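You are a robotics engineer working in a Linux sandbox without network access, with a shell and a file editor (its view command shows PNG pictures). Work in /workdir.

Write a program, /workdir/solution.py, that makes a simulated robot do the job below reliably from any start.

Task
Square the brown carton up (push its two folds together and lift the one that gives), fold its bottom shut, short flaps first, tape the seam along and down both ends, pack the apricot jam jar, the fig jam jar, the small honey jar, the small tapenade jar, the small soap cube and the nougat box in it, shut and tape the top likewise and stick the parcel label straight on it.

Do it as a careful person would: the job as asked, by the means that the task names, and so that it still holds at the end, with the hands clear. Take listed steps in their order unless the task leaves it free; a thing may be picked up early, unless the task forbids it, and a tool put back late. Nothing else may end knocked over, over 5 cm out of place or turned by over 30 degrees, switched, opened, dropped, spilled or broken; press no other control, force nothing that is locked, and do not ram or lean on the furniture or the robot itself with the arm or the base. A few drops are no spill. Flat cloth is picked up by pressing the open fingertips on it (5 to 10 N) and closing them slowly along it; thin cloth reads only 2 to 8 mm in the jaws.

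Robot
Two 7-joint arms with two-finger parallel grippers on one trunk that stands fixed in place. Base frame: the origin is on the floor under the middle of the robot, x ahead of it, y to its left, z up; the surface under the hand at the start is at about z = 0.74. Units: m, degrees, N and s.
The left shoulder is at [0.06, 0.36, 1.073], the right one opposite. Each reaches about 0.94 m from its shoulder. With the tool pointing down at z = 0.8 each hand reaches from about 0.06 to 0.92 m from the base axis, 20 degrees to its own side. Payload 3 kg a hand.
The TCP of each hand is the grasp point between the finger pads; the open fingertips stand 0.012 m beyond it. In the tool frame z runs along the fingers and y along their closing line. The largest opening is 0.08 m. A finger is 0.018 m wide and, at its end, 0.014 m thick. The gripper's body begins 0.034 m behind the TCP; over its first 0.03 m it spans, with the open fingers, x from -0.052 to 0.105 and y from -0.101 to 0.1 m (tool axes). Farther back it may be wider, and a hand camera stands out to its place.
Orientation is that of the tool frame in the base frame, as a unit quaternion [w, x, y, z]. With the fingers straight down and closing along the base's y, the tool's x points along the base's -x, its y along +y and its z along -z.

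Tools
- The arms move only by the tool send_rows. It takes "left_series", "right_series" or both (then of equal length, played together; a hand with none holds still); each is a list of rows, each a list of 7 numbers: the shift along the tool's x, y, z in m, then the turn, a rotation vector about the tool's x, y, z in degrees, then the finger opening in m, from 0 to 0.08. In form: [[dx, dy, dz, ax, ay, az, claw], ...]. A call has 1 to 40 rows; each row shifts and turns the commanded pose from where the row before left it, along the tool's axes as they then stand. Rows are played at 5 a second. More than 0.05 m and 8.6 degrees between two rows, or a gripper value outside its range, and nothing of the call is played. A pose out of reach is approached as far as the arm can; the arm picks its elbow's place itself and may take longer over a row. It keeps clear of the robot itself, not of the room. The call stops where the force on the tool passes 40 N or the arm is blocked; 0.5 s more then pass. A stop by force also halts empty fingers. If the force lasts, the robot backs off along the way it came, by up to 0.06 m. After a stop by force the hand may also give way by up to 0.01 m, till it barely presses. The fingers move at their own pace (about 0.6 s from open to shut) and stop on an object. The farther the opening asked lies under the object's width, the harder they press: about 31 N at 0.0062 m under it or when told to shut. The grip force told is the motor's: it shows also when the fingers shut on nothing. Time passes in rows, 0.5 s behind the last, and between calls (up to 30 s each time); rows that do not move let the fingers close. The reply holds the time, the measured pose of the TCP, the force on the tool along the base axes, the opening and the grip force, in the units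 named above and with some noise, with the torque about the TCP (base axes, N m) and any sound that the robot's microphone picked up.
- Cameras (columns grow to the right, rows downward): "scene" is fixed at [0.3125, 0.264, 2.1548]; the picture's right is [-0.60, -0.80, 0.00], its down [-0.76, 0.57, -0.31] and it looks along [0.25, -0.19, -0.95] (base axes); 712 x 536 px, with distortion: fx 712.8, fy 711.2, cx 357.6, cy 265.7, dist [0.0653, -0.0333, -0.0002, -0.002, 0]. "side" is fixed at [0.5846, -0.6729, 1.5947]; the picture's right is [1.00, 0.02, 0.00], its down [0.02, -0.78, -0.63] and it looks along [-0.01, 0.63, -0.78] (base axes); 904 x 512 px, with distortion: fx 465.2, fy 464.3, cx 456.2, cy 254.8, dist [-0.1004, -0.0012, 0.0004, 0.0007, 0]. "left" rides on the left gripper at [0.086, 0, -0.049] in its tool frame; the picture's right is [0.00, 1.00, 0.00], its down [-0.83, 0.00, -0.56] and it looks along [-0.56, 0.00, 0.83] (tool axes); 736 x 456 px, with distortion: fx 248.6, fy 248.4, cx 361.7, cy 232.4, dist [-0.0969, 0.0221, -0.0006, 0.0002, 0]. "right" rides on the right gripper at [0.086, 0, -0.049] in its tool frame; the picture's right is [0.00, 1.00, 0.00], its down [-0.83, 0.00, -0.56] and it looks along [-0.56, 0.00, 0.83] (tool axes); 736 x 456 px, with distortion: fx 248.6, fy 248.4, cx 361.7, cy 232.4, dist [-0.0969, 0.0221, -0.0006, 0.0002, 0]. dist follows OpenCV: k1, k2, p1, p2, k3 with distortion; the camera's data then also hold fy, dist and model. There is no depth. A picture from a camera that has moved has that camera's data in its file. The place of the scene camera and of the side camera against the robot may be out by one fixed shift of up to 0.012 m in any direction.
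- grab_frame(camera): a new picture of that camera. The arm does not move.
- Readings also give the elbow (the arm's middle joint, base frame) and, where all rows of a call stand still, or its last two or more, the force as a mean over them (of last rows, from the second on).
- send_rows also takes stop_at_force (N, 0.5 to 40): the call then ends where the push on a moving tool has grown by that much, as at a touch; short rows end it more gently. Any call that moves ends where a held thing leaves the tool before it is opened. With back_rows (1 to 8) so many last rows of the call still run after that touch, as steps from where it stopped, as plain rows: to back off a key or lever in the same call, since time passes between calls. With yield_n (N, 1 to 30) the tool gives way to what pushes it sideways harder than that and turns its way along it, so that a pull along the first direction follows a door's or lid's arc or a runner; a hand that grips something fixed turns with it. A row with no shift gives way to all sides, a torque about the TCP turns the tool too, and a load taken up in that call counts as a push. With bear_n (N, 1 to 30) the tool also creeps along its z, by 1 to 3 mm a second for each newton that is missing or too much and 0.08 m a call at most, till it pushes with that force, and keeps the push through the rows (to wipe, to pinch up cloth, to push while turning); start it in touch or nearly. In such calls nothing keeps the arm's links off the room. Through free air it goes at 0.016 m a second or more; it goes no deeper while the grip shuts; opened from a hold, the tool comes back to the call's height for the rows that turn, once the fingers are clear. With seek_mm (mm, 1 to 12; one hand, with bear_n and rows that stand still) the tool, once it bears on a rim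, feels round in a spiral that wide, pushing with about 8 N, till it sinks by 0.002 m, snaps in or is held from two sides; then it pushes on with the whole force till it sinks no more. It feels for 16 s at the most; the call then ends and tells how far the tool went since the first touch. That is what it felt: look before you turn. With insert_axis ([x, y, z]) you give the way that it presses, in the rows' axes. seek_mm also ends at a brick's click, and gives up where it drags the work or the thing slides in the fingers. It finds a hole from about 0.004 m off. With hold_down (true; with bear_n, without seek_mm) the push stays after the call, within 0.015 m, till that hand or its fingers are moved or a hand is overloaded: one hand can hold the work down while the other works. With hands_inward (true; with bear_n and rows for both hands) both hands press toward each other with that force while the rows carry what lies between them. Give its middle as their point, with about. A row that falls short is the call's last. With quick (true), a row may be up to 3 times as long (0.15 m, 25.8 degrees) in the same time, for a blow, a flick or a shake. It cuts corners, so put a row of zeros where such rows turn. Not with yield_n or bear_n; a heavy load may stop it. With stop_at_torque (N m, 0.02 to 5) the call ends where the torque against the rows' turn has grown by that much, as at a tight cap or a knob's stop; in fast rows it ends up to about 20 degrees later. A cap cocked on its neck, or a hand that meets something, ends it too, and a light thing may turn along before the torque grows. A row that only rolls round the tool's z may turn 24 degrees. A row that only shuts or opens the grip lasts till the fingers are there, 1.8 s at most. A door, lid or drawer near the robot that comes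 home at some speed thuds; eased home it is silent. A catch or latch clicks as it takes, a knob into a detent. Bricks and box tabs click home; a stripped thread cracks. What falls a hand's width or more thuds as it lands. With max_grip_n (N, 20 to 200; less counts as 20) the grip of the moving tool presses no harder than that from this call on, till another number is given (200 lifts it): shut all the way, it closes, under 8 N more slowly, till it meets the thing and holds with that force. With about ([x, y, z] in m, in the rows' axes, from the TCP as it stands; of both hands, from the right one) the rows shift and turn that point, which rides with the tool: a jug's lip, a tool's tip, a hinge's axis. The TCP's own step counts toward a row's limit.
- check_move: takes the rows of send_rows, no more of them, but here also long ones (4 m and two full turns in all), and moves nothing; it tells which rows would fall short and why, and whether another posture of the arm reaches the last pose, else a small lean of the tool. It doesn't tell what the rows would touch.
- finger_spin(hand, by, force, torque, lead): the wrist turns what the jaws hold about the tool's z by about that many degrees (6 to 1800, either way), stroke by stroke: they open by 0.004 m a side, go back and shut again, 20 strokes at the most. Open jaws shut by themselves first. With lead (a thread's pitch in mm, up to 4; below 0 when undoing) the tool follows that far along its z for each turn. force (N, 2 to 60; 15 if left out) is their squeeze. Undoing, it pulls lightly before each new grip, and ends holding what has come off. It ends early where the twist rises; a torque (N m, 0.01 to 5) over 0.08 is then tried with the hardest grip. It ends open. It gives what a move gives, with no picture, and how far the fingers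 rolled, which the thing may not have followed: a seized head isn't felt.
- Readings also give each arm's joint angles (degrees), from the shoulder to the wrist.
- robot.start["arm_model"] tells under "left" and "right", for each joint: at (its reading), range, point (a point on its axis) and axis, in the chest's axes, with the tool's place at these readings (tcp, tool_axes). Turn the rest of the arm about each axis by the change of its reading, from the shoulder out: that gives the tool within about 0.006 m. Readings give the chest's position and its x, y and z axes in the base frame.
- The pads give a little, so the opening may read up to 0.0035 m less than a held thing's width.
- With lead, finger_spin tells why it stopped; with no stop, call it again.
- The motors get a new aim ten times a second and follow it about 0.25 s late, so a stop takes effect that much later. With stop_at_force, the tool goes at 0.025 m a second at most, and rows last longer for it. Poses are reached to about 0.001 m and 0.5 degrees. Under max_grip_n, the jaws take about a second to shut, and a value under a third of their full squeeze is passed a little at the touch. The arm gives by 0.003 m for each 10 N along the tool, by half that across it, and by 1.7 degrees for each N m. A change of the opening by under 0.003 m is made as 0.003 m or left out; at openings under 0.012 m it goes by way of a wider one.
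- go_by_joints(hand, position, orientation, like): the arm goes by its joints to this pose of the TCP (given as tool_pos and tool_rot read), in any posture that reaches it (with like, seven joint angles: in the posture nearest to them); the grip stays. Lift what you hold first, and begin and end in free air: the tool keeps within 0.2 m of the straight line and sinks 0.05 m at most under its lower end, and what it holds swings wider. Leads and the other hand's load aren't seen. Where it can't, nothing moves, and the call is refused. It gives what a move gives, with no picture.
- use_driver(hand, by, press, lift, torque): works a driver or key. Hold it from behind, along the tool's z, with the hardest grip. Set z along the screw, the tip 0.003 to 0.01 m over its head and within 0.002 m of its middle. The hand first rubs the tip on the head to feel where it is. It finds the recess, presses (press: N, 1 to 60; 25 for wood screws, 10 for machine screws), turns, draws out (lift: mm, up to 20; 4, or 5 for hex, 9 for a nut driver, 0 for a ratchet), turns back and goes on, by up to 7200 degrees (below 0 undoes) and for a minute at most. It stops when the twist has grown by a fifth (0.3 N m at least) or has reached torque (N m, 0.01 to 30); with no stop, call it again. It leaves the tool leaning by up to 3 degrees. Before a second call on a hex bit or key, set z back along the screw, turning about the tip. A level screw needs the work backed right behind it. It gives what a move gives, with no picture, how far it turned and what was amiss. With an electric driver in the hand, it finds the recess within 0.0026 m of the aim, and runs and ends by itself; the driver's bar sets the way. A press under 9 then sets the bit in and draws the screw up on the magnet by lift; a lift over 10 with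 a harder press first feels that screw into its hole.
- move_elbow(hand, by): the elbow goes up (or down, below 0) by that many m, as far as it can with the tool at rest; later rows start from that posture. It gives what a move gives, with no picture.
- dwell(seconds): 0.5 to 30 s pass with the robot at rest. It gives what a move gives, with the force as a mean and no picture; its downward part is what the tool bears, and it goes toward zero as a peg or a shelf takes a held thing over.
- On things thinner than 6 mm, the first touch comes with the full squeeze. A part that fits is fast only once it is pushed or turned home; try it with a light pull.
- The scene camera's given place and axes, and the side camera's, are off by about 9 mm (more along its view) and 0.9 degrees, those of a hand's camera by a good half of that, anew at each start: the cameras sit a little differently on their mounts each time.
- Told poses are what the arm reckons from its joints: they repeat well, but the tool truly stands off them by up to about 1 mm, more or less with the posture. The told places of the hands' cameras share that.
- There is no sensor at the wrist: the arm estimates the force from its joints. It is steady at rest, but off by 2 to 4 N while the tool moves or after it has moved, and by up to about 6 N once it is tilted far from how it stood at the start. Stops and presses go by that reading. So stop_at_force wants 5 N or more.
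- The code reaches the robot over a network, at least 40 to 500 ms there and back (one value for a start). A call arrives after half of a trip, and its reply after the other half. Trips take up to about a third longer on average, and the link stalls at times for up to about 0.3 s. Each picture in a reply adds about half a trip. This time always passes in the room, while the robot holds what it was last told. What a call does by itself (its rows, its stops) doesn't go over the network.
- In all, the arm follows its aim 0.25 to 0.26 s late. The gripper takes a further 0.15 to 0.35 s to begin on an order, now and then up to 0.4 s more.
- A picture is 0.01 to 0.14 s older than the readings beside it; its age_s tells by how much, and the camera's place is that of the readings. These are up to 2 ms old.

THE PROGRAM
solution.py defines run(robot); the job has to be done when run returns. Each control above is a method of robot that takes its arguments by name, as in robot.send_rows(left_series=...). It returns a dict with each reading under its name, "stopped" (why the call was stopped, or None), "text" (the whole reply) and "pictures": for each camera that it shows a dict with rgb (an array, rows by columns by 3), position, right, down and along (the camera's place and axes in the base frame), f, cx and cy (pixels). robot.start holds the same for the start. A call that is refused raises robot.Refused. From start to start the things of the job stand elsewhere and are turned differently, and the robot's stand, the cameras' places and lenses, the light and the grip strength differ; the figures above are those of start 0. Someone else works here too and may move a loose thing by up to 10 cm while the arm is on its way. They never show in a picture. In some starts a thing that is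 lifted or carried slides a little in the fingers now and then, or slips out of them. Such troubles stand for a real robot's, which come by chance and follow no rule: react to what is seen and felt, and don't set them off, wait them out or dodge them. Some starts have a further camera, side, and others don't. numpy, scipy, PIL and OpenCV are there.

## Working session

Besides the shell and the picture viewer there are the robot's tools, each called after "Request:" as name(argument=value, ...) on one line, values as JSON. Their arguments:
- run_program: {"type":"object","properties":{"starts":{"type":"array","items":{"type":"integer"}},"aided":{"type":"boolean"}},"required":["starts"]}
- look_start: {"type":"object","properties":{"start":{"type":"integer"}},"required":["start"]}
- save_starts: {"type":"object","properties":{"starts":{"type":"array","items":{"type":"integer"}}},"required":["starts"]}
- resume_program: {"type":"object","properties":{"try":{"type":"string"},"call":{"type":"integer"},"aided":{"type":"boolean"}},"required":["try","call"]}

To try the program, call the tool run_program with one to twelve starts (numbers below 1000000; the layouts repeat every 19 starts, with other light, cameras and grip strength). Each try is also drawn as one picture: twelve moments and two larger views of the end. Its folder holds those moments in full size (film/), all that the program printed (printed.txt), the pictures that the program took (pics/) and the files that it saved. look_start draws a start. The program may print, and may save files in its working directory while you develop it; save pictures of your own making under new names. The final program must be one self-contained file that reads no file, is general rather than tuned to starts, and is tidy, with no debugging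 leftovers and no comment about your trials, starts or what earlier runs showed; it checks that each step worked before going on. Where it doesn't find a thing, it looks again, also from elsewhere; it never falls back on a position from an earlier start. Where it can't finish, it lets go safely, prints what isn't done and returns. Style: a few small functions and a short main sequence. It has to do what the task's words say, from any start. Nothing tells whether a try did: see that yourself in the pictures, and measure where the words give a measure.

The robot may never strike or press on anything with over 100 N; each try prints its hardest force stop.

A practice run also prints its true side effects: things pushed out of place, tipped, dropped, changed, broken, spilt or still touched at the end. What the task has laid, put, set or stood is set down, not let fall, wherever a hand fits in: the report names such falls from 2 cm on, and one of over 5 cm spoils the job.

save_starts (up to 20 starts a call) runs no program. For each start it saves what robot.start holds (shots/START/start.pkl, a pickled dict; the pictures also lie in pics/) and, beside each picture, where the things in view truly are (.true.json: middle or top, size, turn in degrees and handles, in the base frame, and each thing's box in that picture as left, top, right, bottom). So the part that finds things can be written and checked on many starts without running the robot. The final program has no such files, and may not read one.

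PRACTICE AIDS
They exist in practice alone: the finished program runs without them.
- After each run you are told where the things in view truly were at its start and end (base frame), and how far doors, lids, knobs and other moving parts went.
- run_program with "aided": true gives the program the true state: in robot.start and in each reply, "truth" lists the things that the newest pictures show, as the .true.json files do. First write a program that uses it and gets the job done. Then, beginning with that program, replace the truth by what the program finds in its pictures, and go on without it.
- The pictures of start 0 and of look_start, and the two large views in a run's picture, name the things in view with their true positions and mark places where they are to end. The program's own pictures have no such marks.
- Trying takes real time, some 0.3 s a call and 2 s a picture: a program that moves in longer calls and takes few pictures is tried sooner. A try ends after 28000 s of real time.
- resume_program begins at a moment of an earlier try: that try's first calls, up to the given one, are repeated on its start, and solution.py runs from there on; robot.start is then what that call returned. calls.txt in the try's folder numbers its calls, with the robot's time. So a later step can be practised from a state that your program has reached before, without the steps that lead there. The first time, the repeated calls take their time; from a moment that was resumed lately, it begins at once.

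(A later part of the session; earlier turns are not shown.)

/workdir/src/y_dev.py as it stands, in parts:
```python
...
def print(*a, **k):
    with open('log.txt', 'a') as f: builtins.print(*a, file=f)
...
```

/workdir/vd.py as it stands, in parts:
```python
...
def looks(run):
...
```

```bash
cd /workdir && cat src/d_job.py; cat src/y_dev.py; cat e.py; cat B; cat L
```

```text
# ---------------------------------------------------------------- looking

TRIES = 3
SURVEY = ((0.45, 0.28, 1.08, 0, 0), (0.58, 0.36, 1.0, 60, 0), (0.66, 0.3, 0.98, 0, 34),     # x, y, z, yaw, tilt
          (0.58, 0.24, 1.0, -60, 0), (0.52, 0.36, 0.98, 0, 0), (0.58, 0.16, 1.04, 0, 0))
VIEWPOINTS = ((0.65, 0.28), (0.65, 0.5), (0.8, 0.35), (0.52, 0.35), (0.65, 0.1))


def calibrate(arms):
    """Looks over the table from several poses to learn how the cameras sit on the hands."""
    pictures = {h: [] for h in HANDS}
    arms.home()
    for x, y, z, yaw, tilt in SURVEY:
        arms.move({h: (vec(x, 0, z) + y * s, turn(Z, yaw * s[1]) @ lean(-X, -tilt, -1)) for h, s in SIDES.items()})
        for hand in HANDS:
            pictures[hand].append(arms.view(hand).picture)
    arms.errors, arms.views = {h: mount_error(pictures[h]) for h in HANDS}, {}


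def find(arms, hand, name, shapes, spin, last=None):
    """Looks for a thing from above where it last was, else from elsewhere; returns its pose and its shape's number."""
    spots = [vec(x, y * SIDES[hand][1], 0) for x, y in VIEWPOINTS]
    for spot in spots if last is None else [last, *spots]:
        for _ in range(2):
            over = vec(min(spot[0] - 0.03, 0.74), spot[1], 0.98)
            if np.linalg.norm(arms.aim[hand][0] - over) > 0.001:
                arms.go(hand, over, down(), 0.08)
            fits = [fit([arms.view(hand)], shape, spot, (0.2, 0.2, spin)) for shape in shapes]
            number = np.argmax([merit for _, merit in fits])
            pose, merit = fits[number]
            if merit > CLEAR and (last is None or np.linalg.norm((pose - spot)[:2]) < 0.05):
                return pose, number
            if merit < FAIR:
                break
            spot = pose
    raise Failed(f'the {name} is nowhere to be seen')


def find_good(arms, good, last=None):
    return find(arms, 'left', good.name, [good_shape(good, TRAY)], 0 if good.slot[0] else 45, last)[0]


def find_gun(arms, last=None):
    """The gun's pose, and whether its roll is up (1) or down (-1)."""
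    pose, number = find(arms, 'right', 'tape gun', [gun_shape(1), gun_shape(-1)], 180, last)
    return vec(*pose[:2], (pose[2] + 180) % 360 - 180), 1 - 2 * number


def find_label(arms, last=None):
    return find(arms, 'right', 'label', [label_shape(FEEDER, 'slate')], 90, last)[0]


def see_carton(arms, *guesses, hands=HANDS):
    """Looks at the carton; returns the guess that fits best, moved to where the carton is."""
    top = max(guess.shape.lines[..., 2].max() for guess in guesses)
    for back, aside in ((0.04, 0.2), (0.1, 0.26), (-0.03, 0.17)):
        arms.park({h: vec(guesses[0].x - back, guesses[0].y, max(top + 0.17, 1.04)) + aside * SIDES[h] for h in hands})
        fits = [(*fit([arms.view(h) for h in hands], guess.shape, vec(*guess[:3]),
                      (0.14, 0.25, 180) if guess.form == 'flat' else (0.11, 0.11, 40)), guess) for guess in guesses]
        pose, merit, guess = max(fits, key=lambda found: found[1])
        if merit > FAIR:
            return Box(*pose, *guess[3:])
    raise Failed('the carton is not to be seen in the form that it should have')


def is_taped(arms, box):
    """Whether tape lies on both sides of the seam, all along it, and down both end walls."""
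    def tape_at(hand, points):
        return arms.view(hand).read('orange', arms.view(hand).pixels(np.array([points]))) > 0.05

    seam = [box.at(along, across) for along in np.linspace(-0.09, 0.09, 7) for across in (-0.01, 0.01)]
    along_seam = np.mean(tape_at('left', seam) | tape_at('right', seam)) > 0.9
    arms.move({'left': (box.at(-0.18, 0.2, 0.16), down(-25)), 'right': (box.at(0.15, -0.17, 0.14), down(110))})
    down_ends = [tape_at(hand, [box.at(end, across, -depth) for across in (-0.01, 0, 0.01) for depth in (0.01, 0.02, 0.03)]).mean()
                 for hand, end in zip(HANDS, (-HALF_LONG, HALF_LONG))]
    note('tape', along_seam, down_ends)  #D
    return along_seam and min(down_ends) > 0.6


def is_packed(arms, box, good):
    arms.go('left', box.at(-0.01, 0, 0.16), down(), 0.08)
    slot = vec(*box.at(0.066 * good.slot[0], 0.033 * good.slot[1])[:2], box.yaw)
    return fit([arms.view('left')], good_shape(good, TABLE + 0.006), slot, (0.02, 0.02, 0 if good.slot[0] else 25))[1] > FAIR


# ---------------------------------------------------------------- the job

class Job:
    """The steps of the job, each of which is checked and, if need be, done again."""

    def __init__(self, arms):
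        self.arms, self.box, self.goods, self.gun, self.label, self.line = arms, None, {}, None, None, 0.0

    def advance(self, goal, act, *details):
        """Acts on the carton till it is seen to be like `goal`."""
        for _ in range(TRIES):
            box, halfway = self.box, []
            with self.arms.trying():
                act(self.arms, box, *details or [goal])
            if details:
                halfway = [box._replace(form=form) for form in set(product(*zip(box.form, goal.form)))]
            self.box = see_carton(self.arms, *dict.fromkeys([goal, box, *halfway]))
            if self.box[3:] == goal[3:] and abs(self.box.yaw - goal.yaw) < 30:
                return
        raise Failed('the carton does not take the form that it should')

    def bend(self, form, act, *details):
        self.advance(self.box._replace(form=form), act, *details)

    def look_round(self):
        calibrate(self.arms)
        self.goods = {good: find_good(self.arms, good) for good in GOODS}
        self.gun, self.label = find_gun(self.arms)[0], find_label(self.arms)
        self.box = see_carton(self.arms, Box(0.62, 0, -90, 'flat'))

    def square_up(self):
        gun = placed([(0.035, 0.0075, 0.06), (-0.06, -0.017, 0.02), (-0.12, -0.017, 0.02)], self.gun)[0]
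        things, flat = np.vstack([gun, *((x, y, 0.06) for x, y, _ in self.goods.values())]), self.box
        self.line = np.clip(free_place(vec(0.585, -0.02), (0.115, 0.14), 0, things, [0.585])[1], -0.08, 0.045)
        room = free_place(vec(*flat[:2]), (0.205, 0.118), flat.yaw, things, np.linspace(0.56, 0.73 - 0.17 * abs(cos(flat.yaw)), 8))
        if np.linalg.norm(room - flat[:2]) > 0.012:         # the hands need room at its folds
            self.advance(Box(*room, *flat[2:]), drag_flat)
        x, y = free_place(vec(0.57, (self.box.y - 0.01) / 2), (0.205, 0.118), -90, things, [0.57])
        self.advance(Box(x, y - 0.02, 0, 'tube'), square_up)

    def fold_bottom(self):
        self.advance(Box(0.6, self.line, 90, UPRIGHT, ON_FLAPS), stand_up)
        self.bend((53, 53, 0, 0), bend_short, 112)
        self.advance(self.box._replace(x=0.61, y=self.line, yaw=0), swing_round)
        self.bend((53, 53, -27, -27), bend_long, -58, (5, 5))

    def turn_over(self):
        self.advance(Box(0.57, self.line, 0, 'on end'), tip_over)
        self.advance(Box(0.57, self.line, 0, UPRIGHT, ON_BOTTOM), stand_up)
        self.bend((0, 0, -76, -65), bend_long, (-148, -125), (0, 5))
        self.bend((-50, -50, -76, -65), bend_short, -100)

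    def pack(self, good):
        self.arms.home('right')
        for _ in range(TRIES):
            at = self.goods[good] = find_good(self.arms, good, self.goods[good])
            with self.arms.trying('left'):
                take_good(self.arms, good, at)
                put_good(self.arms, self.box, good)
            if is_packed(self.arms, self.box, good):
                return
            self.box = see_carton(self.arms, self.box, hands=['left'])
        raise Failed(f'the {good.name} does not get into the carton')

    def fold_top(self):
        self.box = see_carton(self.arms, self.box)
        self.bend((57, 57, -76, -65), bend_short, 116)
        self.bend((57, 57, -27, -27), bend_long, 0, (35, 35))

    def take_gun(self):
        """Takes the gun up beside the carton; returns where it lay before it was first lifted."""
        home = None
        for _ in range(2 * TRIES):
            self.gun, face = find_gun(self.arms, self.gun)
            with self.arms.trying('right'):
                if face < 0:
                    raise Failed('the tape gun lies on its roll')
                short = grip_gun(self.arms, self.gun)
                home = self.gun if home is None else home
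                if short < 0.004 and is_near(self.gun, home, 0.06, 30):
                    self.arms.move({'right': gun_rising(self.box, self.gun)}, 0.02, 5)
                    return home
                self.gun = home + 0.02 * Y * is_near(self.gun, home, 0.02, 30)
                lay_gun(self.arms, self.gun, 0.09)
        raise Failed('the tape gun does not stay in the hand')

    def return_gun(self, home):
        with self.arms.trying('right'):
            self.arms.move({'right': gun_rising(self.box, home)[::-1]}, 0.02, 5)
            lay_gun(self.arms, home, 0.03)
        for _ in range(TRIES):
            self.gun, face = find_gun(self.arms, home)
            if face > 0 and is_near(self.gun, home, 0.025, 15):
                return
            with self.arms.trying('right'):
                if face < 0:
                    raise Failed('the tape gun lies on its roll')
                grip_gun(self.arms, self.gun)
                lay_gun(self.arms, home, 0.09)
        raise Failed('the tape gun does not get back to its place')

    def seal(self):
        """Folds the long flaps over the short ones and tapes them."""
        fold_long_flaps(self.arms, self.box)
        self.box = see_carton(self.arms, self.box._replace(form=SHUT), hands=['right'])
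        home = self.take_gun()
        run_tape(self.arms, self.box)
        leave_seam(self.arms, self.box)
        self.return_gun(home)
        self.box = see_carton(self.arms, self.box)
        if not is_taped(self.arms, self.box):
            raise Failed('the tape does not lie as it should')
        self.arms.home()

    def stick_label(self):
        for _ in range(TRIES):
            self.label = find_label(self.arms, self.label)
            with self.arms.trying():
                lay_label(self.arms, self.box, take_label(self.arms, self.label))
            self.box = box = see_carton(self.arms, self.box)
            pose, merit = fit([self.arms.view(h) for h in HANDS], label_shape(box.at()[2]), vec(*box[:3]), (0.05, 0.05, 30))
            note('label off', turn(Z, -box.yaw)[:2, :2] @ (pose - box[:3])[:2], pose[2] - box.yaw, merit)  #D
            if merit > CLEAR and abs(pose[2] - box.yaw) < 8:
                return
        raise Failed('the label does not lie straight on the carton')


def is_near(pose, other, distance, degrees):
    return np.linalg.norm((pose - other)[:2]) < distance and abs(pose[2] - other[2]) < degrees


def run(robot):
    job = Job(Arms(robot))
    steps = [('find the things', job.look_round), ('square the carton up', job.square_up),
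             ('fold the bottom', job.fold_bottom), ('shut and tape the bottom', job.seal), ('turn the carton over', job.turn_over),
             *((f'pack the {good.name}', partial(job.pack, good)) for good in GOODS),
             ('fold the top', job.fold_top), ('shut and tape the top', job.seal), ('stick the label on', job.stick_label),
             ('take the hands clear', job.arms.home)]
    steps = prepare(job, steps)  #D
    for done, (_, step) in enumerate(steps):
        try:
            step()
        except Failed as trouble:
            abort(trouble)  #D
            job.arms.let_go()
            print(f'Stopped, as {trouble}. Not done:', '; '.join(text for text, _ in steps[done:]))
            return


# ================= development harness
import builtins, json, sys, time
def print(*a, **k):
    with open('log.txt', 'a') as f: builtins.print(*a, file=f)
np.set_printoptions(precision=4, suppress=True, linewidth=200)
def f0(v, k=1): return ','.join('%.0f' % x for x in np.asarray(v)*k)
K3 = vec(1e3, 1e3, 1)
SKIP = ('call', 'move', 'go', 'shift', 'grip', 'follow', 'view', 'posture', 'home', 'fit', 'tape_at', 'snap', 'note', 'who')
def who():
    f = sys._getframe(2)
    while f.f_code.co_name in SKIP or f.f_code.co_name[0] == '<': f = f.f_back
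    return f.f_code.co_name
class Spy:
    def __init__(s, robot): s.r = robot; s.n = CALL0; s.start = robot.start; s.Refused = robot.Refused; s.truth = {}; s.all = {}; s.take(robot.start); s.tag = None
    def take(s, rep):
        if rep.get('truth'): s.truth = {t['name']: t for t in rep['truth']}; s.all.update(s.truth)
    def __getattr__(s, k):
        def call(**kw):
            s.n += 1; w = who(); rep = getattr(s.r, k)(**kw); s.take(rep)
            if k == 'grab_frame':
                p = rep['pictures'][kw['camera']]
                with open('looks.jsonl', 'a') as f:
                    f.write(json.dumps(dict(tag=s.tag or w, cam=kw['camera'], call=s.n, position=list(map(float, p['position'])), truth=s.truth, err=list(A.errors.get(kw['camera'], [])),
                        pose=[A.pose(h)[0].tolist()+A.pose(h)[1].ravel().tolist()+[A.width(h)] for h in HANDS]))+'\n')
                return rep
            notes = [l.replace('heard: ', '') for l in rep.get('text', '').split('\n') if ': [' not in l and '_width' not in l and '_grasp' not in l and not l.startswith(('clock', 'stop'))]
            hs = [h for h in HANDS if h+'_series' in kw or kw.get('hand') == h]
            print(f'#{s.n} {w}', *[f"|{h[0]} {f0(rep[h+'_tool_pos'],1e3)} e {f0(vec(*rep[h+'_tool_pos'])-A.aim[h][0],1e3)} F {f0(rep[h+'_force'])}" + (f" w {1e3*rep[h+'_width']:.1f}" if rep[h+'_grasp_force'] > 3 else '') for h in hs],
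                  '|', state(), *(['NOTE', notes] if notes else []), *(['STOP', rep['stopped'][:90]] if rep.get('stopped') else []))
            return rep
        return call
def state():
    T = A.robot.truth; c = T.get('brown carton', {}); i = T.get('brown carton inside', {}); g = T.get('green tape gun')
    a = {''.join(w[0] for w in k.split()[2:4]).upper(): t['now'] for k, t in T.items() if 'now' in t and 'carton' in k}
    w = [180-v if k == 'BW' else v for k, v in a.items() if k[1] == 'W']
    return ('th %.0f ' % w[0] if w else '') + ' '.join('%s:%.0f' % kv for kv in sorted(a.items()) if kv[0][1] != 'W' and abs(kv[1]) > 1.5) + (f" in {f0(i['top'],1000)} y{i['yaw']:.0f}" if i else '')
def note(*a): print('   >', *a)
def snap(tag, *cams):
    A.robot.tag = tag
    for c in cams: A.robot.grab_frame(camera=c)
    A.robot.tag = None
def truly(name):
    t = A.robot.truth.get(name) or A.robot.all.get(name)
    return t and f"true {f0(t['centre'],1e3)} y{t['yaw']:.0f} t{t['tilt']:.0f}"
def logged(fn, show):
    def wrapper(*a, **k):
        MERITS.clear(); t = time.process_time()
        try: r = fn(*a, **k)
        except Failed: print('   >', fn.__name__, 'FAILED', MERITS); raise
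        print(f'   > {A.robot.n}', fn.__name__, show(r, *a), MERITS[-8:], '%.0fs' % (time.process_time()-t)); return r
    return wrapper
MERITS = []; _fit = fit
def fit(*a):
    r = _fit(*a); MERITS.append(round(float(r[1]), 2)); return r
FULL = {'tape gun': 'green tape gun', 'label': 'parcel label'}
find = logged(find, lambda r, a, h, name, *_: f'{name} {f0(r[0],K3)} n{r[1]} {truly(FULL.get(name, name))}')
see_carton = logged(see_carton, lambda r, *_: f'{f0(r[:3],K3)} {r.form} | {state()}')
is_packed = logged(is_packed, lambda r, a, b, g: f'{r} {g.name} box {f0(b[:3],K3)} {truly(g.name)}')
def abort(trouble):
    print('FAILED', trouble); snap('abort', 'scene', 'left', 'right')
def lit(v): return np.round(np.asarray(v, float), 5).tolist()
def prepare(job, steps):
    def wrap(i, text, step):
        def go():
            b = job.box
            print(f'== {i} {text} t={A.reading.get("clock")} STATE', dict(step=i, call=A.robot.n, errors={h: lit(e) for h, e in A.errors.items()}, box=b and (*lit(b[:3]), *b[3:]), goods=[lit(p) for p in job.goods.values()],
                  gun=None if job.gun is None else lit(job.gun), label=None if job.label is None else lit(job.label), line=float(job.line)))
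            step()
        return text, go
    steps = [wrap(i, *s) for i, s in enumerate(steps)]
    if STATE:
        A.errors = {h: vec(*e) for h, e in STATE['errors'].items()}; job.box = Box(*STATE['box']); job.goods = dict(zip(GOODS, np.array(STATE['goods'])))
        job.gun, job.label, job.line = vec(*STATE['gun']), vec(*STATE['label']), STATE['line']; steps = steps[STATE['step']:]
    return experiment(job, steps)
_run, _Arms = run, Arms
def Arms(robot):
    global A
    A = _Arms(robot); return A
def run(robot): _run(Spy(robot))
STATE=None
CALL0=STATE['call'] if STATE else 0
def experiment(job, steps): return steps
#!/bin/bash
# B: development build; B clean: final build
if [ "$1" = clean ]; then cat src/[a-d]*.py | grep -v '#D$' > solution.py; python chk.py solution.py u; else cat src/*.py e.py > solution.py; python chk.py; fi
#!/bin/bash
# L run-dir [pattern] [width]: the log without the single moves, or with those that match
R=runs/$1; echo $R $(date +%T); cat $(find $R -name log.txt) | grep -aE "^[^#]|STOP${2:+|$2}" | sed -e 's/ STATE.*//;s/[BFLR][BT]:-\?0 //g' -e 's/ 0\./ ./g;s/-0\./-./g;s/\[0\./[./g;s/  */ /g;s/, /,/g' | cut -c1-${3:-200}
```

```bash
cd /workdir && ls runs | tail -20; ./L 059_start41 | cut -c1-220 | tail -50; nproc
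```

```text
056_start6
057_start6
058_start38
058_start39
058_start41
058_start46
058_start50
058_start52
058_start54
058_start56
059_start38
059_start39
059_start41
059_start44
059_start46
059_start47
059_start50
059_start52
059_start54
059_start56
 > 64 see_carton 600,-48,90 (0,0,0,0) | th 86 in 600,-44,900 y-90 [.45,.2] 1s
 > 70 see_carton 600,-46,90 (53,53,0,0) | th 90 LB:54 RB:54 in 601,-47,900 y-90 [.53,.45,.49,.49] 3s
 > 79 see_carton 609,-47,-2 (53,53,0,0) | th 87 LB:54 RB:54 in 614,-49,900 y180 [.44,.2] 1s
 > 86 see_carton 607,-44,-4 (53,53,-27,-27) | th 87 BB:-26 FB:-26 LB:54 RB:54 in 611,-46,900 y178 [.5,.43,.46,.47] 3s
== 3 shut and tape the bottom t=205.1
 > 97 see_carton 603,-42,-2 (90,90,90,90) | th 89 BB:90 FB:90 LB:90 RB:90 in 604,-44,900 y178 [.4] 0s
 > 99 find tape gun 670,-343,-0 n0 true 671,-344,769 y-1 t0 [.86,.24] 6s
 > 135 find tape gun 670,-337,1 n0 true 671,-339,769 y0 t0 [.87,.24] 6s
 > 138 see_carton 606,-41,-0 (90,90,90,90) | th 89 BB:90 FB:90 LB:90 RB:90 in 608,-42,900 y180 [.47] 1s
 > tape True [np.float64(1.0),np.float64(1.0)]
== 4 turn the carton over t=353.8
 > 153 see_carton 546,-48,0 on end | th 89 FB:90 RB:90 in 589,-49,842 y-90 [.36,.23] 1s
 > 164 see_carton 569,-52,0 (0,0,0,0) | th 89 in 569,-52,747 y-1 [.51,.27] 1s
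 > 170 see_carton 568,-52,1 (0,0,-76,-65) | th 89 BT:-64 FT:-76 in 569,-53,747 y0 [.66,.49,.57,.58] 3s
 > 179 see_carton 570,-52,0 (-50,-50,-76,-65) | th 89 BT:-64 FT:-75 LT:-50 RT:-50 in 569,-53,747 y0 [.66,.54,.6,.6] 2s
== 5 pack the apricot jam jar t=455.1
 > 182 find apricot jam jar 660,258,0 n0 true 661,257,774 y-179 t0 [.88] 0s
 > 193 is_packed True apricot jam jar box 570,-52,0 true 638,-85,775 y-178 t0 [.71] 0s
== 6 pack the fig jam jar t=483.8
 > 196 find fig jam jar 578,256,0 n0 true 579,255,774 y-179 t0 [.86] 0s
 > 207 is_packed True fig jam jar box 570,-52,0 true 637,-17,775 y-177 t0 [.69] 0s
== 7 pack the small honey jar t=510.1
 > 210 find small honey jar 662,173,0 n0 true 663,172,774 y-179 t0 [.89] 0s
 > 221 is_packed True small honey jar box 570,-52,0 true 500,-83,775 y-179 t0 [.72] 0s
== 8 pack the small tapenade jar t=535.7
 > 224 find small tapenade jar 579,180,0 n0 true 581,179,774 y-178 t0 [.85] 0s
 > 235 is_packed True small tapenade jar box 570,-52,0 true 499,-18,775 y-179 t0 [.67] 0s
== 9 pack the small soap cube t=561.0
 > 238 find small soap cube 657,343,1 n0 true 659,342,767 y-179 t0 [.85] 0s
 > 249 is_packed True small soap cube box 570,-52,0 true 569,-85,765 y180 t0 [.76] 0s
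== 10 pack the nougat box t=589.0
 > 252 find nougat box 577,341,0 n0 true 577,340,765 y-179 t0 [.89] 0s
 > 263 is_packed True nougat box box 570,-52,0 true 568,-18,763 y-180 t0 [.7] 0s
== 11 fold the top t=616.7
 > 267 see_carton 570,-52,0 (-50,-50,-76,-65) | th 89 BT:-64 FT:-75 LT:-50 RT:-50 in 569,-53,747 y0 [.56] 1s
 > 274 see_carton 569,-52,0 (57,57,-76,-65) | th 89 BT:-64 FT:-75 LT:57 RT:58 in 569,-53,747 y0 [.56,.38,.5,.44] 2s
 > 280 see_carton 569,-53,1 (57,57,-27,-27) | th 89 BT:-23 FT:-28 LT:57 RT:58 in 569,-53,747 y0 [.51,.4,.46,.45] 3s
== 12 shut and tape the top t=658.6
 > 291 see_carton 569,-53,1 (90,90,90,90) | th 89 BT:90 FT:90 LB:90 LT:90 RT:90 in 569,-53,747 y0 [.39] 1s
 > 293 find tape gun 671,-337,1 n0 true 671,-339,769 y0 t0 [.87,.26] 8s
 > 328 find tape gun 672,-334,1 n0 true 672,-335,769 y1 t0 [.87,.24] 9s
 > 333 see_carton 570,-53,1 (90,90,90,90) | th 89 BT:90 FT:90 LT:90 RT:90 in 569,-53,747 y0 [.44] 1s
 > tape True [np.float64(1.0),np.float64(1.0)]
== 13 stick the label on t=816.8
 > 339 find label 688,-507,-2 n0 true 689,-509,815 y-92 t0 [.93] 1s
Trouble: a pose was out of reach
#367 park |l 630,-24,982 e 100,-172,-58 F -1,-1,2 |r 455,-20,983 e -75,233,-57 F 2,-3,-0 | th 89 BT:90 FT:90 LT:90 RT:90 in 569,-53,747 y0 NOTE ['left hand out of reach,approached as far as the arm ca
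 > see_carton FAILED []
FAILED stopped in row 2 (left hand): the arm was blocked (arm near the other arm); the commanded pose is now the measured one
Stopped,as stopped in row 2 (left hand): the arm was blocked (arm near the other arm); the commanded pose is now the measured one. Not done: stick the label on; take the hands clear
2
```

```bash
cd /workdir && cat kin.py; cat fake.py; cat off.py; cat vd.py
```

```text
import numpy as np, pickle
from base import *
_m = pickle.load(open('shots/0/start.pkl','rb'))['arm_model']
CH = V(0,0,1.073)
def _rod(a, t):
    K = np.array([[0,-a[2],a[1]],[a[2],0,-a[0]],[-a[1],a[0],0]]); return np.eye(3)+np.sin(t)*K+(1-np.cos(t))*K@K
def fk(h, q):
    m = _m[h]; R = np.eye(3); t = CH.copy(); ax=[]; pt=[]
    for i in range(7):
        a = unit(m['axis'][i]); p = np.array(m['point'][i]); ax.append(R@a); pt.append(R@p+t)
        Ri = _rod(a, np.radians(q[i]-m['at'][i])); t = t + R@(p-Ri@p); R = R@Ri
    return R@np.array(m['tcp'])+t, R@np.array(m['tool_axes']).T, np.array(ax), np.array(pt)
def ik(h, p, R, q0, it=60, centre=0.05):
    lim = np.array(_m[h]['range']); q = np.array(q0, float); mid = lim.mean(1); half=(lim[:,1]-lim[:,0])/2
    for k in range(it):
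        P, Q, ax, pt = fk(h, q)
        e = np.r_[p-P, 0.3*Rot.from_matrix(R@Q.T).as_rotvec()]
        J = np.vstack([np.cross(ax, P-pt).T, 0.3*ax.T])
        Ji = J.T@np.linalg.inv(J@J.T+1e-4*np.eye(6))
        s=(q-mid)/half
        dq = Ji@e + (np.eye(7)-Ji@J)@(-centre*(s**5*4+0.2*s))*(k<it-8)
        dq *= min(1, 0.3/np.abs(dq).max()); q = np.clip(q+np.degrees(dq), lim[:,0], lim[:,1])
    return q, np.linalg.norm(e)
def margin(h,q):
    lim = np.array(_m[h]['range']); return np.minimum(q-lim[:,0], lim[:,1]-q).min()
def postures(h,p,R,n=20):
    lim = np.array(_m[h]['range']); rng=np.random.default_rng(0); out=[]
    for i in range(n):
        q0=rng.uniform(lim[:,0],lim[:,1]); q0[:3]=rng.uniform(-50,50,3)
        q,e=ik(h,p,R,q0,150)
        if e<2e-3 and all(np.abs(q-o).max()>25 for o in out): out.append(q)
    for q in out: print(h, q.round(), 'margin %.0f'%margin(h,q), 'elbow', fk(h,q)[3][3].round(2))
    return out
"""Dry run against a robot that only echoes poses, with a blind fit, to catch coding errors."""
import sys,json,os,numpy as np
from scipy.spatial.transform import Rotation as R
import lib
os.makedirs('/tmp/fk',exist_ok=True)
class Rob:
    Refused=RuntimeError
    def __init__(s): s.start=dict(lib.start(0)); s.r=dict(s.start); s.t=0; s.n=0
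    def rep(s): r=dict(s.r); r.update(text='',stopped=None); return r
    def send_rows(s,**k):
        f=sys._getframe(); names=[]
        while f: names.append(f.f_code.co_name); f=f.f_back
        for h in('left','right'):
            rows=k.get(h+'_series')
            if not rows: continue
            assert len(rows)<=40; json.dumps(rows)
            p=np.array(s.r[h+'_tool_pos']); q=s.r[h+'_tool_rot']; M=R.from_quat(np.roll(q,-1))
            for r in rows:
                assert np.linalg.norm(r[:3])<=0.05 and np.linalg.norm(r[3:6])<=8.6 and 0<=r[6]<=0.08,r
                p=p+M.apply(r[:3]); M=M*R.from_rotvec(np.radians(r[3:6]))
            s.r[h+'_tool_pos']=p; s.r[h+'_tool_rot']=np.roll(M.as_quat(),1)
            s.r[h+'_width']=0.045 if rows[-1][6]==0.02 else 0.0025 if 'pinch_card' in names else 0.022 if rows[-1][6]==0 else rows[-1][6]
        s.t+=len(rows or k['left_series'])/5+0.5
        return s.rep()
    def go_by_joints(s,hand,position,orientation,like): s.r[hand+'_tool_pos']=position; s.r[hand+'_tool_rot']=orientation; return s.rep()
    def dwell(s,seconds): return s.rep()
    def grab_frame(s,camera): s.n+=1; return dict(pictures={camera:s.start['pictures'].get(camera)})
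src=open('solution.py').read().replace("raise Failed('the tape gun finds no card to press on')","return point").replace('return along_seam and','return True or'); rob=Rob(); os.chdir('/tmp/fk'); os.system('rm -f log.txt looks.jsonl'); g={}; exec(src,g)
g['_fit' if '_fit' in g else 'fit']=lambda v,s,guess,sp:(np.array(guess,float),0.9); g['mount_error']=lambda p:np.zeros(6)
g['run'](rob); print(rob.t,rob.n); os.system('grep -c . log.txt; grep -a "Trouble\|FAILED" log.txt; tail -2 log.txt | cut -c1-150')
import glob,json,time,pickle,os,sys
from lib import loadpic, grid
from vd import looks
def dbg(*a,**k): pass
exec(''.join(open(f).read() for f in sorted(glob.glob('src/[ab]*.py'))))
RUNS=[f'runs/058_start{s}' for s in (38,39,41,46,50,52,54,56)]+['runs/056_start6','runs/056_start15']
ERR=pickle.load(open('err.pkl','rb')) if os.path.exists('err.pkl') else {}
def view(run,d): return View(loadpic(d['file']),ERR.get((run,d['cam']),np.zeros(6)))
def tflat(L,i):
    for e in [L[i]]+L[i-1:i]+L[i+1:i+2]+L[i::-1]+L[i:]:
        t=e['truth'].get('brown carton inside')
        if t and e['tag'] in ('cal','flat'): y=t['yaw']; return vec(*(vec(*t['top']) + turn(Z, y) @ vec(0.07, 0.042, 0))[:2], y)
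def draw(v,lines,pose,sc=1):
    im=cv2.resize(v.rgb[:,:,::-1],None,fx=sc,fy=sc,interpolation=cv2.INTER_CUBIC)
    for p in v.pixels(placed(lines.mean(1),pose)[0]): cv2.circle(im,tuple(int(x) for x in (p+0.5)*sc),1,(0,255,0),-1)
    return im
def f1(v,k=1): return ' '.join('%5.1f'%x for x in np.asarray(v)*k)
K=vec(1e3,1e3,1)
def ttruth(L,i):
    T={}
    for e in L[max(0,i-1):i+2]:
        if e['tag']==L[i]['tag']: T.update(e['truth'])
    return T
def tbox(L,i,base):
    T=ttruth(L,i); t=T.get('brown carton inside')
    if not t: return None,None
    b=vec(*t['top'][:2],(t['yaw']-base+90)%180-90+base); R=turn(Z,b[2]); an=[np.nan]*4
    for k,f in T.items():
        if 'flap' in k and 'pivot' in f and f['pivot'][2]>0.83 and ('bottom' in k)==(L[i]['tag'][0]=='b' or t['top'][2]>0.85):
            u=R.T@(vec(*f['pivot'])-vec(*b[:2],0)); an[int(u[0]>0) if abs(u[0])>0.09 else 2+int(u[1]<0)]=f['now']
    return b,vec(*an)
STATES={'b_open':(ON_FLAPS,90,(0,0,0,0)),'b_short':(ON_FLAPS,90,(53,53,0,0)),'b_swung':(ON_FLAPS,0,(53,53,0,0)),'b_spread':(ON_FLAPS,0,(53,53,-27,-27)),
 'held':(None,0,(90,)*4),'b_taped':(ON_FLAPS,0,(90,)*4),'t_open':(ON_BOTTOM,0,(0,)*4),'t_long':(ON_BOTTOM,0,(0,0,-76,-70)),'t_spread':(ON_BOTTOM,0,(-50,-50,-76,-70)),'t_packed':(ON_BOTTOM,0,(-50,-50,-76,-70)),
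 't_short':(ON_BOTTOM,0,(57,57,-76,-70)),'t_raised':(ON_BOTTOM,0,(57,57,-27,-27)),'t_taped':(ON_BOTTOM,0,(90,)*4)}
def boxcases(runs=None):
  for run in runs or RUNS:
    L=looks(run); top=False
    for i,d in enumerate(L):
        top|=d['tag']=='t_open'
        if d['tag'] in STATES and L[i-1]['tag']!=d['tag']:
            H,base,an=STATES[d['tag']]; H=H or (ON_BOTTOM if top else ON_FLAPS)
            b,ta=tbox(L,i,base)
            if b is None: continue
            yield run,d['tag'],[view(run,e) for e in L[i:i+2] if e['tag']==d['tag'] and e['cam']!='scene'],H,an,b,ta
"""Offline access to the pictures of a run."""
import json, glob, os
from lib import *
def looks(run):
    pics=[(f,json.load(open(f))['position']) for f in sorted(glob.glob(run+'/pics/*.json')) if 'true' not in f and not os.path.basename(f).startswith('000')]
    out=[]; k=0
    for l in open(run+'/looks.jsonl'):
        d=json.loads(l); j=k
        while j<len(pics) and not (d['cam'] in pics[j][0].split('/')[-1] and np.abs(np.array(pics[j][1])-d['position']).max()<2e-4): j+=1
        if j==len(pics): continue
        k=j+1; d['file']=pics[j][0].replace('.json','.png'); out.append(d)
    return out
if __name__=='__main__':
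    import sys,subprocess
    L=looks(sys.argv[1]); tags=sys.argv[4:]
    fs=[d['file'] for d in L if d['tag'] in tags and d['cam']!='scene']
    subprocess.run(['python','mont.py','v/m.png',sys.argv[2],sys.argv[3]]+fs)
```

```bash
cd /workdir && for s in 38 39 41 44 46 47 50 52 54 56; do echo "-- $s"; grep -a "fold_long_flaps" runs/059_start$s/log.txt 2>/dev/null | sed -n '3p;7p' | cut -c1-150; done; ls runs/059_start41 | head -20
```

```text
-- 38
#88 fold_long_flaps |r 639,-61,941 e 1,3,4 F 0,-2,10 | th 90 BB:53 FB:-26 LB:90 RB:90 in 599,-8,900 y176
#92 fold_long_flaps |l 569,26,925 e 0,-1,4 F 0,1,4 |r 640,-56,922 e 1,2,3 F 0,-1,9 | th 90 BB:84 FB:86 LB:89 RB:89 in 599,-5,900 y177
-- 39
#98 fold_long_flaps |r 638,-76,940 e 0,2,3 F -0,-1,9 | th 88 BB:59 FB:-26 LB:90 RB:90 in 614,-27,900 y178
#102 fold_long_flaps |l 569,12,924 e 1,-1,3 F 0,1,5 |r 638,-69,921 e -0,2,2 F -1,-2,7 | th 89 BB:87 FB:86 LB:90 RB:90 in 614,-25,900 y178
-- 41
#89 fold_long_flaps |r 633,-91,940 e -1,4,3 F -2,-1,10 | th 87 BB:60 FB:-26 LB:90 RB:90 in 609,-44,900 y178
#93 fold_long_flaps |l 565,-5,925 e 0,-1,4 F 2,0,5 |r 634,-86,922 e -0,3,3 F -2,-2,8 | th 88 BB:87 FB:84 LB:89 RB:90 in 607,-41,900 y178
-- 44
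#89 fold_long_flaps |r 637,-126,941 e 0,2,4 F -0,-0,10 | th 87 BB:54 FB:-26 LB:90 RB:90 in 627,-75,900 y177
#93 fold_long_flaps |l 568,-37,924 e -1,-1,3 F 2,1,6 |r 637,-120,922 e 0,2,3 F -1,-3,9 | th 89 BB:86 FB:86 LB:89 RB:89 in 623,-73,900 y177
-- 46
#97 fold_long_flaps |r 640,-52,940 e 1,4,3 F 4,-1,7 | th 88 BB:58 FB:-26 LB:91 RB:91 in 613,-5,900 y178
#101 fold_long_flaps |l 569,34,925 e 0,-0,4 F -0,2,7 |r 640,-46,922 e 1,3,2 F 3,-2,4 | th 89 BB:87 FB:85 LB:89 RB:90 in 612,-2,900 y178
-- 47
#87 fold_long_flaps |r 639,-65,939 e 0,3,2 F -1,-1,10 | th 87 BB:56 FB:-27 LB:89 RB:89 in 615,-13,900 y179
#91 fold_long_flaps |l 569,22,925 e 1,-0,3 F 1,-1,5 |r 638,-59,920 e -0,3,1 F 1,-1,8 | th 89 BB:89 FB:85 LB:90 RB:90 in 612,-11,900 y179
-- 50
#89 fold_long_flaps |r 635,-80,941 e 0,3,4 F 0,-3,8 | th 90 BB:51 FB:-26 LB:90 RB:90 in 596,-23,900 y176
#93 fold_long_flaps |l 565,7,924 e -1,-1,3 F -0,-1,5 |r 635,-74,922 e -0,3,3 F -0,-2,5 | th 90 BB:84 FB:87 LB:90 RB:90 in 596,-21,900 y177
-- 52
#91 fold_long_flaps |r 638,2,939 e 0,3,2 F -1,0,8 | th 88 BB:60 FB:-27 LB:90 RB:90 in 612,50,900 y177
#95 fold_long_flaps |l 569,90,924 e 0,-1,3 F -3,0,7 |r 637,8,921 e -1,3,2 F 1,1,7 | th 88 BB:88 FB:86 LB:90 RB:90 in 611,53,900 y177
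-- 54
#86 fold_long_flaps |r 639,-67,937 e -0,-0,-0 F -1,-2,1 | th 92 BB:20 FB:-26 LB:90 RB:90 in 599,9,900 y178
-- 56
#98 fold_long_flaps |r 637,-125,940 e -1,3,2 F -1,0,8 | th 88 BB:58 FB:-26 LB:90 RB:90 in 615,-78,900 y178
#102 fold_long_flaps |l 569,-39,924 e 0,-1,3 F 2,0,6 |r 638,-120,922 e -1,2,3 F -2,0,7 | th 89 BB:85 FB:85 LB:90 RB:90 in 614,-76,900 y177
calls.txt
film
film.png
log.txt
looks.jsonl
pics
printed.txt
solution.py
```

```bash
cd /workdir && ./L 059_start38 "roll|run_tape" 170 | sed -n '/== 3/,$p' | head -50
```

```text
== 3 shut and tape the bottom t=207.5
 > 96 see_carton 596,-5,-3 (90,90,90,90) | th 91 BB:90 FB:90 LB:90 RB:90 in 596,-7,900 y177 [.46] 1s
 > 98 find tape gun 606,-290,-5 n0 true 606,-291,769 y-6 t0 [.91,.35] 6s
#102 take_gun |r 580,-242,886 e -146,52,-103 F 1,0,-0 w .0 | th 91 BB:87 FB:87 LB:90 RB:90 in 596,-7,900 y177 STOP stopped in row 10 (right hand): the held thing left the
Trouble: stopped in row 10 (right hand): the held thing left the tool; the commanded pose is now the measured one
 > 106 find tape gun 607,-253,-20 n0 true 607,-253,769 y-21 t0 [.9,.34] 6s
#111 roll |r 793,-17,1034 e 1,-1,-0 F 0,-0,-2 w 22.0 | th 91 BB:87 FB:87 LB:90 RB:90 in 596,-8,900 y177
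#112 roll |r 787,-16,1034 e 1,-1,-0 F 1,-2,-4 w 22.0 | th 91 BB:87 FB:87 LB:90 RB:90 in 596,-7,900 y177
#113 roll |r 777,-15,1034 e 0,-1,0 F 1,-2,-2 w 22.0 | th 91 BB:87 FB:87 LB:90 RB:90 in 596,-7,900 y177
#114 roll |r 772,-15,1033 e 1,-0,-1 F 3,-2,-2 w 22.0 | th 91 BB:87 FB:87 LB:90 RB:90 in 595,-8,900 y177
#115 roll |r 771,-15,1033 e 1,-1,-0 F 6,-1,-3 w 22.0 | th 91 BB:87 FB:87 LB:90 RB:90 in 595,-8,900 y177
#116 roll |r 770,-15,1034 e 2,-1,-0 F 5,-0,-3 w 22.0 | th 91 BB:87 FB:87 LB:90 RB:90 in 595,-8,900 y177
#117 roll |r 768,-15,1085 e 1,-1,1 F 6,-0,-1 w 22.0 | th 91 BB:87 FB:87 LB:90 RB:90 in 594,-8,900 y177 NOTE ['rip']
#118 roll |r 764,-14,1100 e 1,-0,-0 F 0,-1,-3 w 22.0 | th 91 BB:87 FB:87 LB:90 RB:90 in 595,-8,900 y177
#119 roll |r 754,-13,1096 e 0,-0,-0 F 2,-0,2 w 22.0 | th 91 BB:90 FB:90 LB:90 RB:90 in 595,-8,900 y177
#120 roll |r 754,-14,1096 e 0,-0,1 F 2,-1,3 w 22.0 | th 91 BB:90 FB:90 LB:90 RB:90 in 595,-8,900 y177 NOTE ['rip']
#121 roll |r 754,-13,1096 e 0,-0,2 F 2,-1,6 w 22.0 | th 91 BB:90 FB:90 LB:90 RB:90 in 595,-8,900 y177
#122 roll |r 682,-10,1101 e 0,-0,2 F 2,0,7 w 22.0 | th 91 BB:90 FB:90 LB:90 RB:90 in 595,-8,900 y177 NOTE ['rip,rip']
#123 run_tape |l 580,54,922 e 1,-1,5 F -1,-0,-2 | th 91 BB:90 FB:90 LB:90 RB:90 in 595,-8,900 y177
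#124 roll |r 387,6,1060 e 21,-1,10 F 2,1,6 w 22.0 | th 91 BB:90 FB:90 LB:90 RB:90 in 595,-8,900 y177 NOTE ['rip,rip,rip,rip,rip']
#125 roll |r 367,8,1049 e 0,-0,0 F -1,-1,4 w 22.0 | th 91 BB:90 FB:90 LB:90 RB:90 in 595,-8,900 y177 NOTE ['rip']
#126 roll |r 290,12,973 e 0,-0,-0 F 2,-0,-2 w 22.0 | th 91 BB:90 FB:90 LB:90 RB:90 in 595,-8,900 y177
#127 roll |r 296,12,973 e 1,0,-0 F 0,-0,-3 w 22.0 | th 91 BB:90 FB:90 LB:90 RB:90 in 595,-8,900 y177
#128 roll |r 302,11,972 e -0,0,-1 F 1,0,-2 w 22.0 | th 91 BB:90 FB:90 LB:90 RB:90 in 595,-8,900 y177
#129 roll |r 304,12,972 e -0,0,-1 F 1,-1,-4 w 22.0 | th 91 BB:90 FB:90 LB:90 RB:90 in 595,-8,900 y177
#130 roll |r 306,12,972 e -0,1,-1 F 1,-0,-2 w 22.0 | th 91 BB:90 FB:90 LB:90 RB:90 in 596,-8,900 y177
#131 roll |r 308,11,973 e -0,0,-0 F 1,-1,-4 w 22.0 | th 91 BB:90 FB:90 LB:90 RB:90 in 598,-8,900 y177
#132 roll |r 310,11,972 e -0,0,-1 F 0,-1,-2 w 22.0 | th 91 BB:90 FB:90 LB:90 RB:90 in 600,-8,900 y176
#133 roll |r 311,11,972 e -1,0,-1 F 0,-1,-2 w 22.0 | th 91 BB:90 FB:90 LB:90 RB:90 in 600,-8,900 y176
#134 roll |r 313,11,926 e 1,0,-1 F 1,-2,-1 w 22.0 | th 91 BB:90 FB:90 LB:90 RB:90 in 602,-8,900 y176
#135 roll |r 405,6,1026 e -0,0,-0 F 0,-1,-4 w 22.0 | th 91 BB:90 FB:90 LB:90 RB:90 in 606,-8,900 y176
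#136 roll |r 382,-124,1044 e -0,-0,-0 F -1,-1,-2 w 22.0 | th 91 BB:90 FB:90 LB:90 RB:90 in 606,-8,900 y176 NOTE ['snap']
 > 145 find tape gun 608,-290,-4 n0 true 607,-291,769 y-5 t0 [.91,.35] 6s
 > 148 see_carton 607,-7,-3 (90,90,90,90) | th 91 BB:90 FB:90 LB:90 RB:90 in 606,-8,900 y176 [.48] 1s
 > tape True [np.float64(0.0),np.float64(1.0)]
FAILED the tape does not lie as it should
Stopped,as the tape does not lie as it should. Not done: shut and tape the bottom; turn the carton over; pack the apricot jam jar; pack the fig jam jar; pack the small ho
```

View /workdir/runs/059_start52/pics/138_right.png

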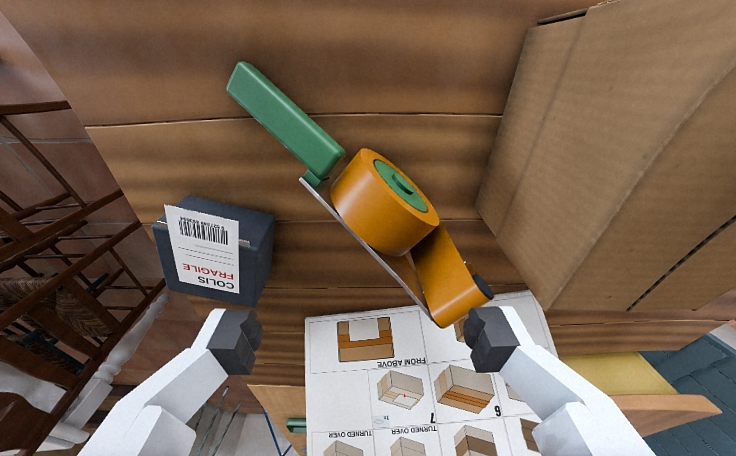

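```bash
cd /workdir && ./L 059_start52 "gun" 200 | sed -n '/== 3/,$p' | head -30; python - <<'E'
import json
for l in open('runs/059_start52/looks.jsonl'):
    d=json.loads(l)
    g=d['truth'].get('green tape gun')
    if g and d['call'] in range(95,112): print(d['call'],d['cam'],{k:v for k,v in g.items() if k!='box'})
E
```

```text
== 3 shut and tape the bottom t=211.0
 > 99 see_carton 607,51,-3 (90,90,90,90) | th 89 BB:90 FB:90 LB:90 RB:90 in 608,50,900 y177 [.44] 1s
 > 101 find tape gun 649,-177,-10 n0 true 648,-176,769 y-10 t0 [.83,.19] 6s
#102 grip_gun |r 602,-183,813 e 0,2,-1 F -2,1,0 | th 89 BB:90 FB:90 LB:90 RB:90 in 608,50,900 y177
#103 grip_gun |r 602,-184,768 e 0,2,-1 F 0,2,0 | th 89 BB:90 FB:90 LB:90 RB:90 in 608,50,900 y177
#104 grip_gun |r 601,-184,768 e 0,2,-1 F -0,2,1 w 21.9 | th 89 BB:90 FB:90 LB:90 RB:90 in 608,50,900 y177
#105 take_gun |r 656,-110,957 e -71,71,-32 F -2,-0,-2 w .0 | th 89 BB:88 FB:87 LB:90 RB:90 in 608,50,900 y177 STOP stopped in row 19 (right hand): the held thing left the tool; the commanded pose is n
Trouble: stopped in row 19 (right hand): the held thing left the tool; the commanded pose is now the measured one
 > find FAILED [.32,.24,.26,.23,.04,.07,.13,.18,.26,.19,.33,.28]
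FAILED the tape gun is nowhere to be seen
Stopped,as the tape gun is nowhere to be seen. Not done: shut and tape the bottom; turn the carton over; pack the apricot jam jar; pack the fig jam jar; pack the small honey jar; pack the small tapena
```

```bash
cd /workdir && for s in 41 50 56; do ./L 059_start$s "roll|run_tape" 150 | sed -n '/== 3/,/== 4/p' | grep -a '^#' | tail -13 | sed 's/BB:90 FB:90 LB:90 RB:90//'; done;  ./L 059_start41 "roll|run_tape" 150 | sed -n '/== 12/,/== 13/p' | grep -a '^#' | tail -13 | sed 's/BT:90 FT:90 LT:90 RT:90//'
```

```text
#114 run_tape |l 584,16,921 e -0,-0,4 F 0,-1,8 | th 89  in 603,-44,900 y178
#115 roll |r 393,-33,1064 e 20,2,13 F -0,-2,4 w 21.9 | th 89  in 603,-44,900 y178 NOTE ['rip,rip,rip,rip,rip,rip']
#116 roll |r 373,-32,1053 e -1,2,2 F -1,-2,4 w 21.9 | th 89  in 603,-44,900 y178
#117 roll |r 296,-29,975 e -1,3,2 F -0,-3,-1 w 21.9 | th 89  in 604,-44,900 y178
#118 roll |r 301,-30,975 e -1,3,2 F -2,-2,-2 w 21.9 | th 89  in 604,-44,900 y178
#119 roll |r 308,-30,975 e -1,3,2 F -3,-1,-1 w 21.9 | th 89  in 604,-44,900 y178
#120 roll |r 311,-30,975 e -1,3,2 F -3,-2,-1 w 21.9 | th 89  in 604,-44,900 y178
#121 roll |r 313,-30,975 e -2,3,2 F -7,-2,-1 w 21.9 | th 89  in 604,-44,900 y178
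#122 roll |r 314,-30,974 e -3,3,1 F -7,-2,-0 w 21.9 | th 89  in 605,-44,900 y178 NOTE ['rip']
#123 roll |r 315,-30,974 e -3,3,1 F -8,-2,-0 w 21.9 | th 89  in 605,-43,900 y178
#124 roll |r 316,-30,928 e -2,3,1 F -6,-2,1 w 21.9 | th 89  in 607,-42,900 y179 NOTE ['rip']
#125 roll |r 410,-33,1028 e -2,3,1 F -6,-3,-1 w 21.9 | th 89  in 608,-42,900 y180 NOTE ['snap']
#126 roll |r 391,-163,1046 e -1,3,1 F -2,-1,-2 w 21.9 | th 89  in 608,-42,900 y180
#118 roll |r 386,-8,1058 e 21,1,12 F -1,-2,2 w 22.5 | th 90  in 593,-23,900 y177 NOTE ['rip,rip,rip,rip,rip']
#119 roll |r 365,-6,1047 e -0,3,1 F 0,-2,0 w 22.3 | th 90  in 593,-23,900 y177 NOTE ['rip']
#120 roll |r 290,-2,973 e 0,3,0 F 0,-1,-4 w 21.8 | th 90  in 593,-23,900 y177
#121 roll |r 295,-3,973 e 1,2,-0 F -2,-1,-3 w 21.8 | th 90  in 593,-23,900 y177
#122 roll |r 301,-3,973 e 0,3,0 F -2,0,-3 w 21.8 | th 90  in 593,-23,900 y177
#123 roll |r 304,-3,974 e 0,3,1 F -0,-1,-4 w 21.8 | th 90  in 593,-23,900 y177
#124 roll |r 306,-3,973 e -1,3,0 F -4,0,-3 w 21.8 | th 90  in 593,-23,900 y177
#125 roll |r 307,-3,973 e -1,3,0 F -5,-1,-4 w 21.8 | th 90  in 594,-22,900 y177 NOTE ['rip']
#126 roll |r 308,-3,973 e -1,3,-0 F -6,-0,-4 w 21.8 | th 90  in 595,-22,900 y177
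#127 roll |r 308,-3,973 e -2,3,0 F -8,-1,-4 w 21.8 | th 90  in 595,-22,900 y177
#128 roll |r 310,-4,926 e -1,3,-0 F -6,0,-4 w 22.1 | th 91  in 597,-21,900 y178 NOTE ['rip']
#129 roll |r 404,-8,1027 e -0,3,0 F -6,-1,-4 w 22.5 | th 91  in 597,-21,900 y178 NOTE ['snap']
#130 roll |r 381,-138,1044 e -0,2,0 F -2,-1,-4 w 22.1 | th 91  in 597,-21,900 y178
#124 roll |r 695,-78,1102 e -2,2,4 F -0,1,6 w 21.8 | th 89  in 610,-78,900 y178 NOTE ['rip,rip']
#125 run_tape |l 593,-18,922 e 0,-1,4 F -1,1,9 | th 89  in 610,-78,900 y178
#126 roll |r 399,-65,1060 e 19,1,11 F -1,2,4 w 22.1 | th 89  in 610,-78,900 y178 NOTE ['rip,rip,rip,rip,rip,rip']
#127 roll |r 379,-65,1050 e -1,2,1 F -1,2,3 w 22.1 | th 89  in 610,-78,900 y178
#128 roll |r 303,-61,972 e -1,2,-0 F -1,1,-2 w 21.8 | th 89  in 610,-78,900 y178
#129 roll |r 308,-62,972 e -2,2,-1 F -1,1,-3 w 21.8 | th 89  in 610,-78,900 y178
#130 roll |r 315,-62,972 e -1,2,-1 F -2,-0,-1 w 21.8 | th 89  in 610,-78,900 y178
#131 roll |r 318,-62,972 e -2,1,-1 F -3,1,-1 w 21.8 | th 89  in 610,-78,900 y178
#132 roll |r 319,-62,972 e -3,2,-1 F -6,2,-2 w 21.8 | th 89  in 611,-78,900 y178 NOTE ['rip']
#133 roll |r 319,-61,972 e -3,2,-1 F -7,3,-2 w 21.8 | th 89  in 611,-78,900 y178
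#134 roll |r 321,-62,926 e -2,2,-1 F -6,2,-2 w 21.8 | th 89  in 613,-77,900 y178 NOTE ['rip']
#135 roll |r 415,-66,1026 e -2,2,-0 F -4,-0,-2 w 22.1 | th 89  in 614,-76,900 y179 NOTE ['snap']
#136 roll |r 394,-196,1044 e -1,1,-0 F -2,2,-1 w 22.1 | th 89  in 614,-76,900 y179
#307 roll |r 729,-50,1029 e -0,1,2 F 1,-2,6 w 21.9 | th 89  in 569,-53,747 y0
#308 roll |r 655,-50,1034 e -0,2,2 F 2,-1,9 w 21.9 | th 89  in 569,-53,747 y0 NOTE ['rip,rip']
#309 run_tape |l 548,6,852 e -0,1,3 F 0,0,7 | th 89 BT:90 FB:90 FT:90 LT:90 RT:90 in 569,-53,747 y0 NOTE ['rip']
#310 roll |r 360,-55,992 e 21,1,10 F -0,-2,5 w 21.9 | th 89 BT:90 FB:90 FT:90 LT:90 RT:90 in 569,-53,747 y0 NOTE ['rip,rip,rip,rip,rip']
#311 roll |r 339,-55,982 e -0,1,-1 F -1,-1,4 w 21.9 | th 89 BT:90 FB:90 FT:90 LT:90 RT:90 in 569,-53,747 y0 NOTE ['rip']
#312 roll |r 263,-56,903 e 0,0,-1 F -2,-2,-1 w 21.9 | th 89 BT:90 FB:90 FT:90 LT:90 RT:90 in 569,-53,747 y0
#313 roll |r 268,-56,903 e -0,1,-1 F -2,-1,-2 w 21.9 | th 89 BT:90 FB:90 FT:90 LT:90 RT:90 in 569,-53,747 y0
#314 roll |r 275,-56,902 e 0,0,-2 F -1,-1,-2 w 21.9 | th 89 BT:90 FB:90 FT:90 LT:90 RT:90 in 569,-53,747 y0
#315 roll |r 278,-55,903 e 0,1,-2 F -2,-1,-3 w 21.9 | th 89 BT:90 FB:90 FT:90 LT:90 RT:90 in 569,-53,747 y0
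#316 roll |r 279,-55,903 e -2,1,-2 F -6,-0,-2 w 21.9 | th 89 BT:90 FB:90 FT:90 LT:90 RT:90 in 569,-53,747 y0 NOTE ['rip']
#317 roll |r 280,-55,856 e -2,1,-2 F -8,-2,-0 w 21.9 | th 89 BT:90 FB:90 FT:90 LT:90 RT:90 in 569,-53,747 y0 NOTE ['rip,snap,rip']
#318 roll |r 373,-54,956 e -2,1,-2 F -8,-2,-0 w 21.9 | th 89 BT:90 FB:90 FT:90 LT:90 RT:90 in 569,-53,747 y0 NOTE ['rip,rip,snap']
#319 roll |r 361,-185,975 e -0,1,-1 F -2,-0,-2 w 21.9 | th 89 BT:90 FB:90 FT:90 LT:90 RT:90 in 569,-53,747 y0
```

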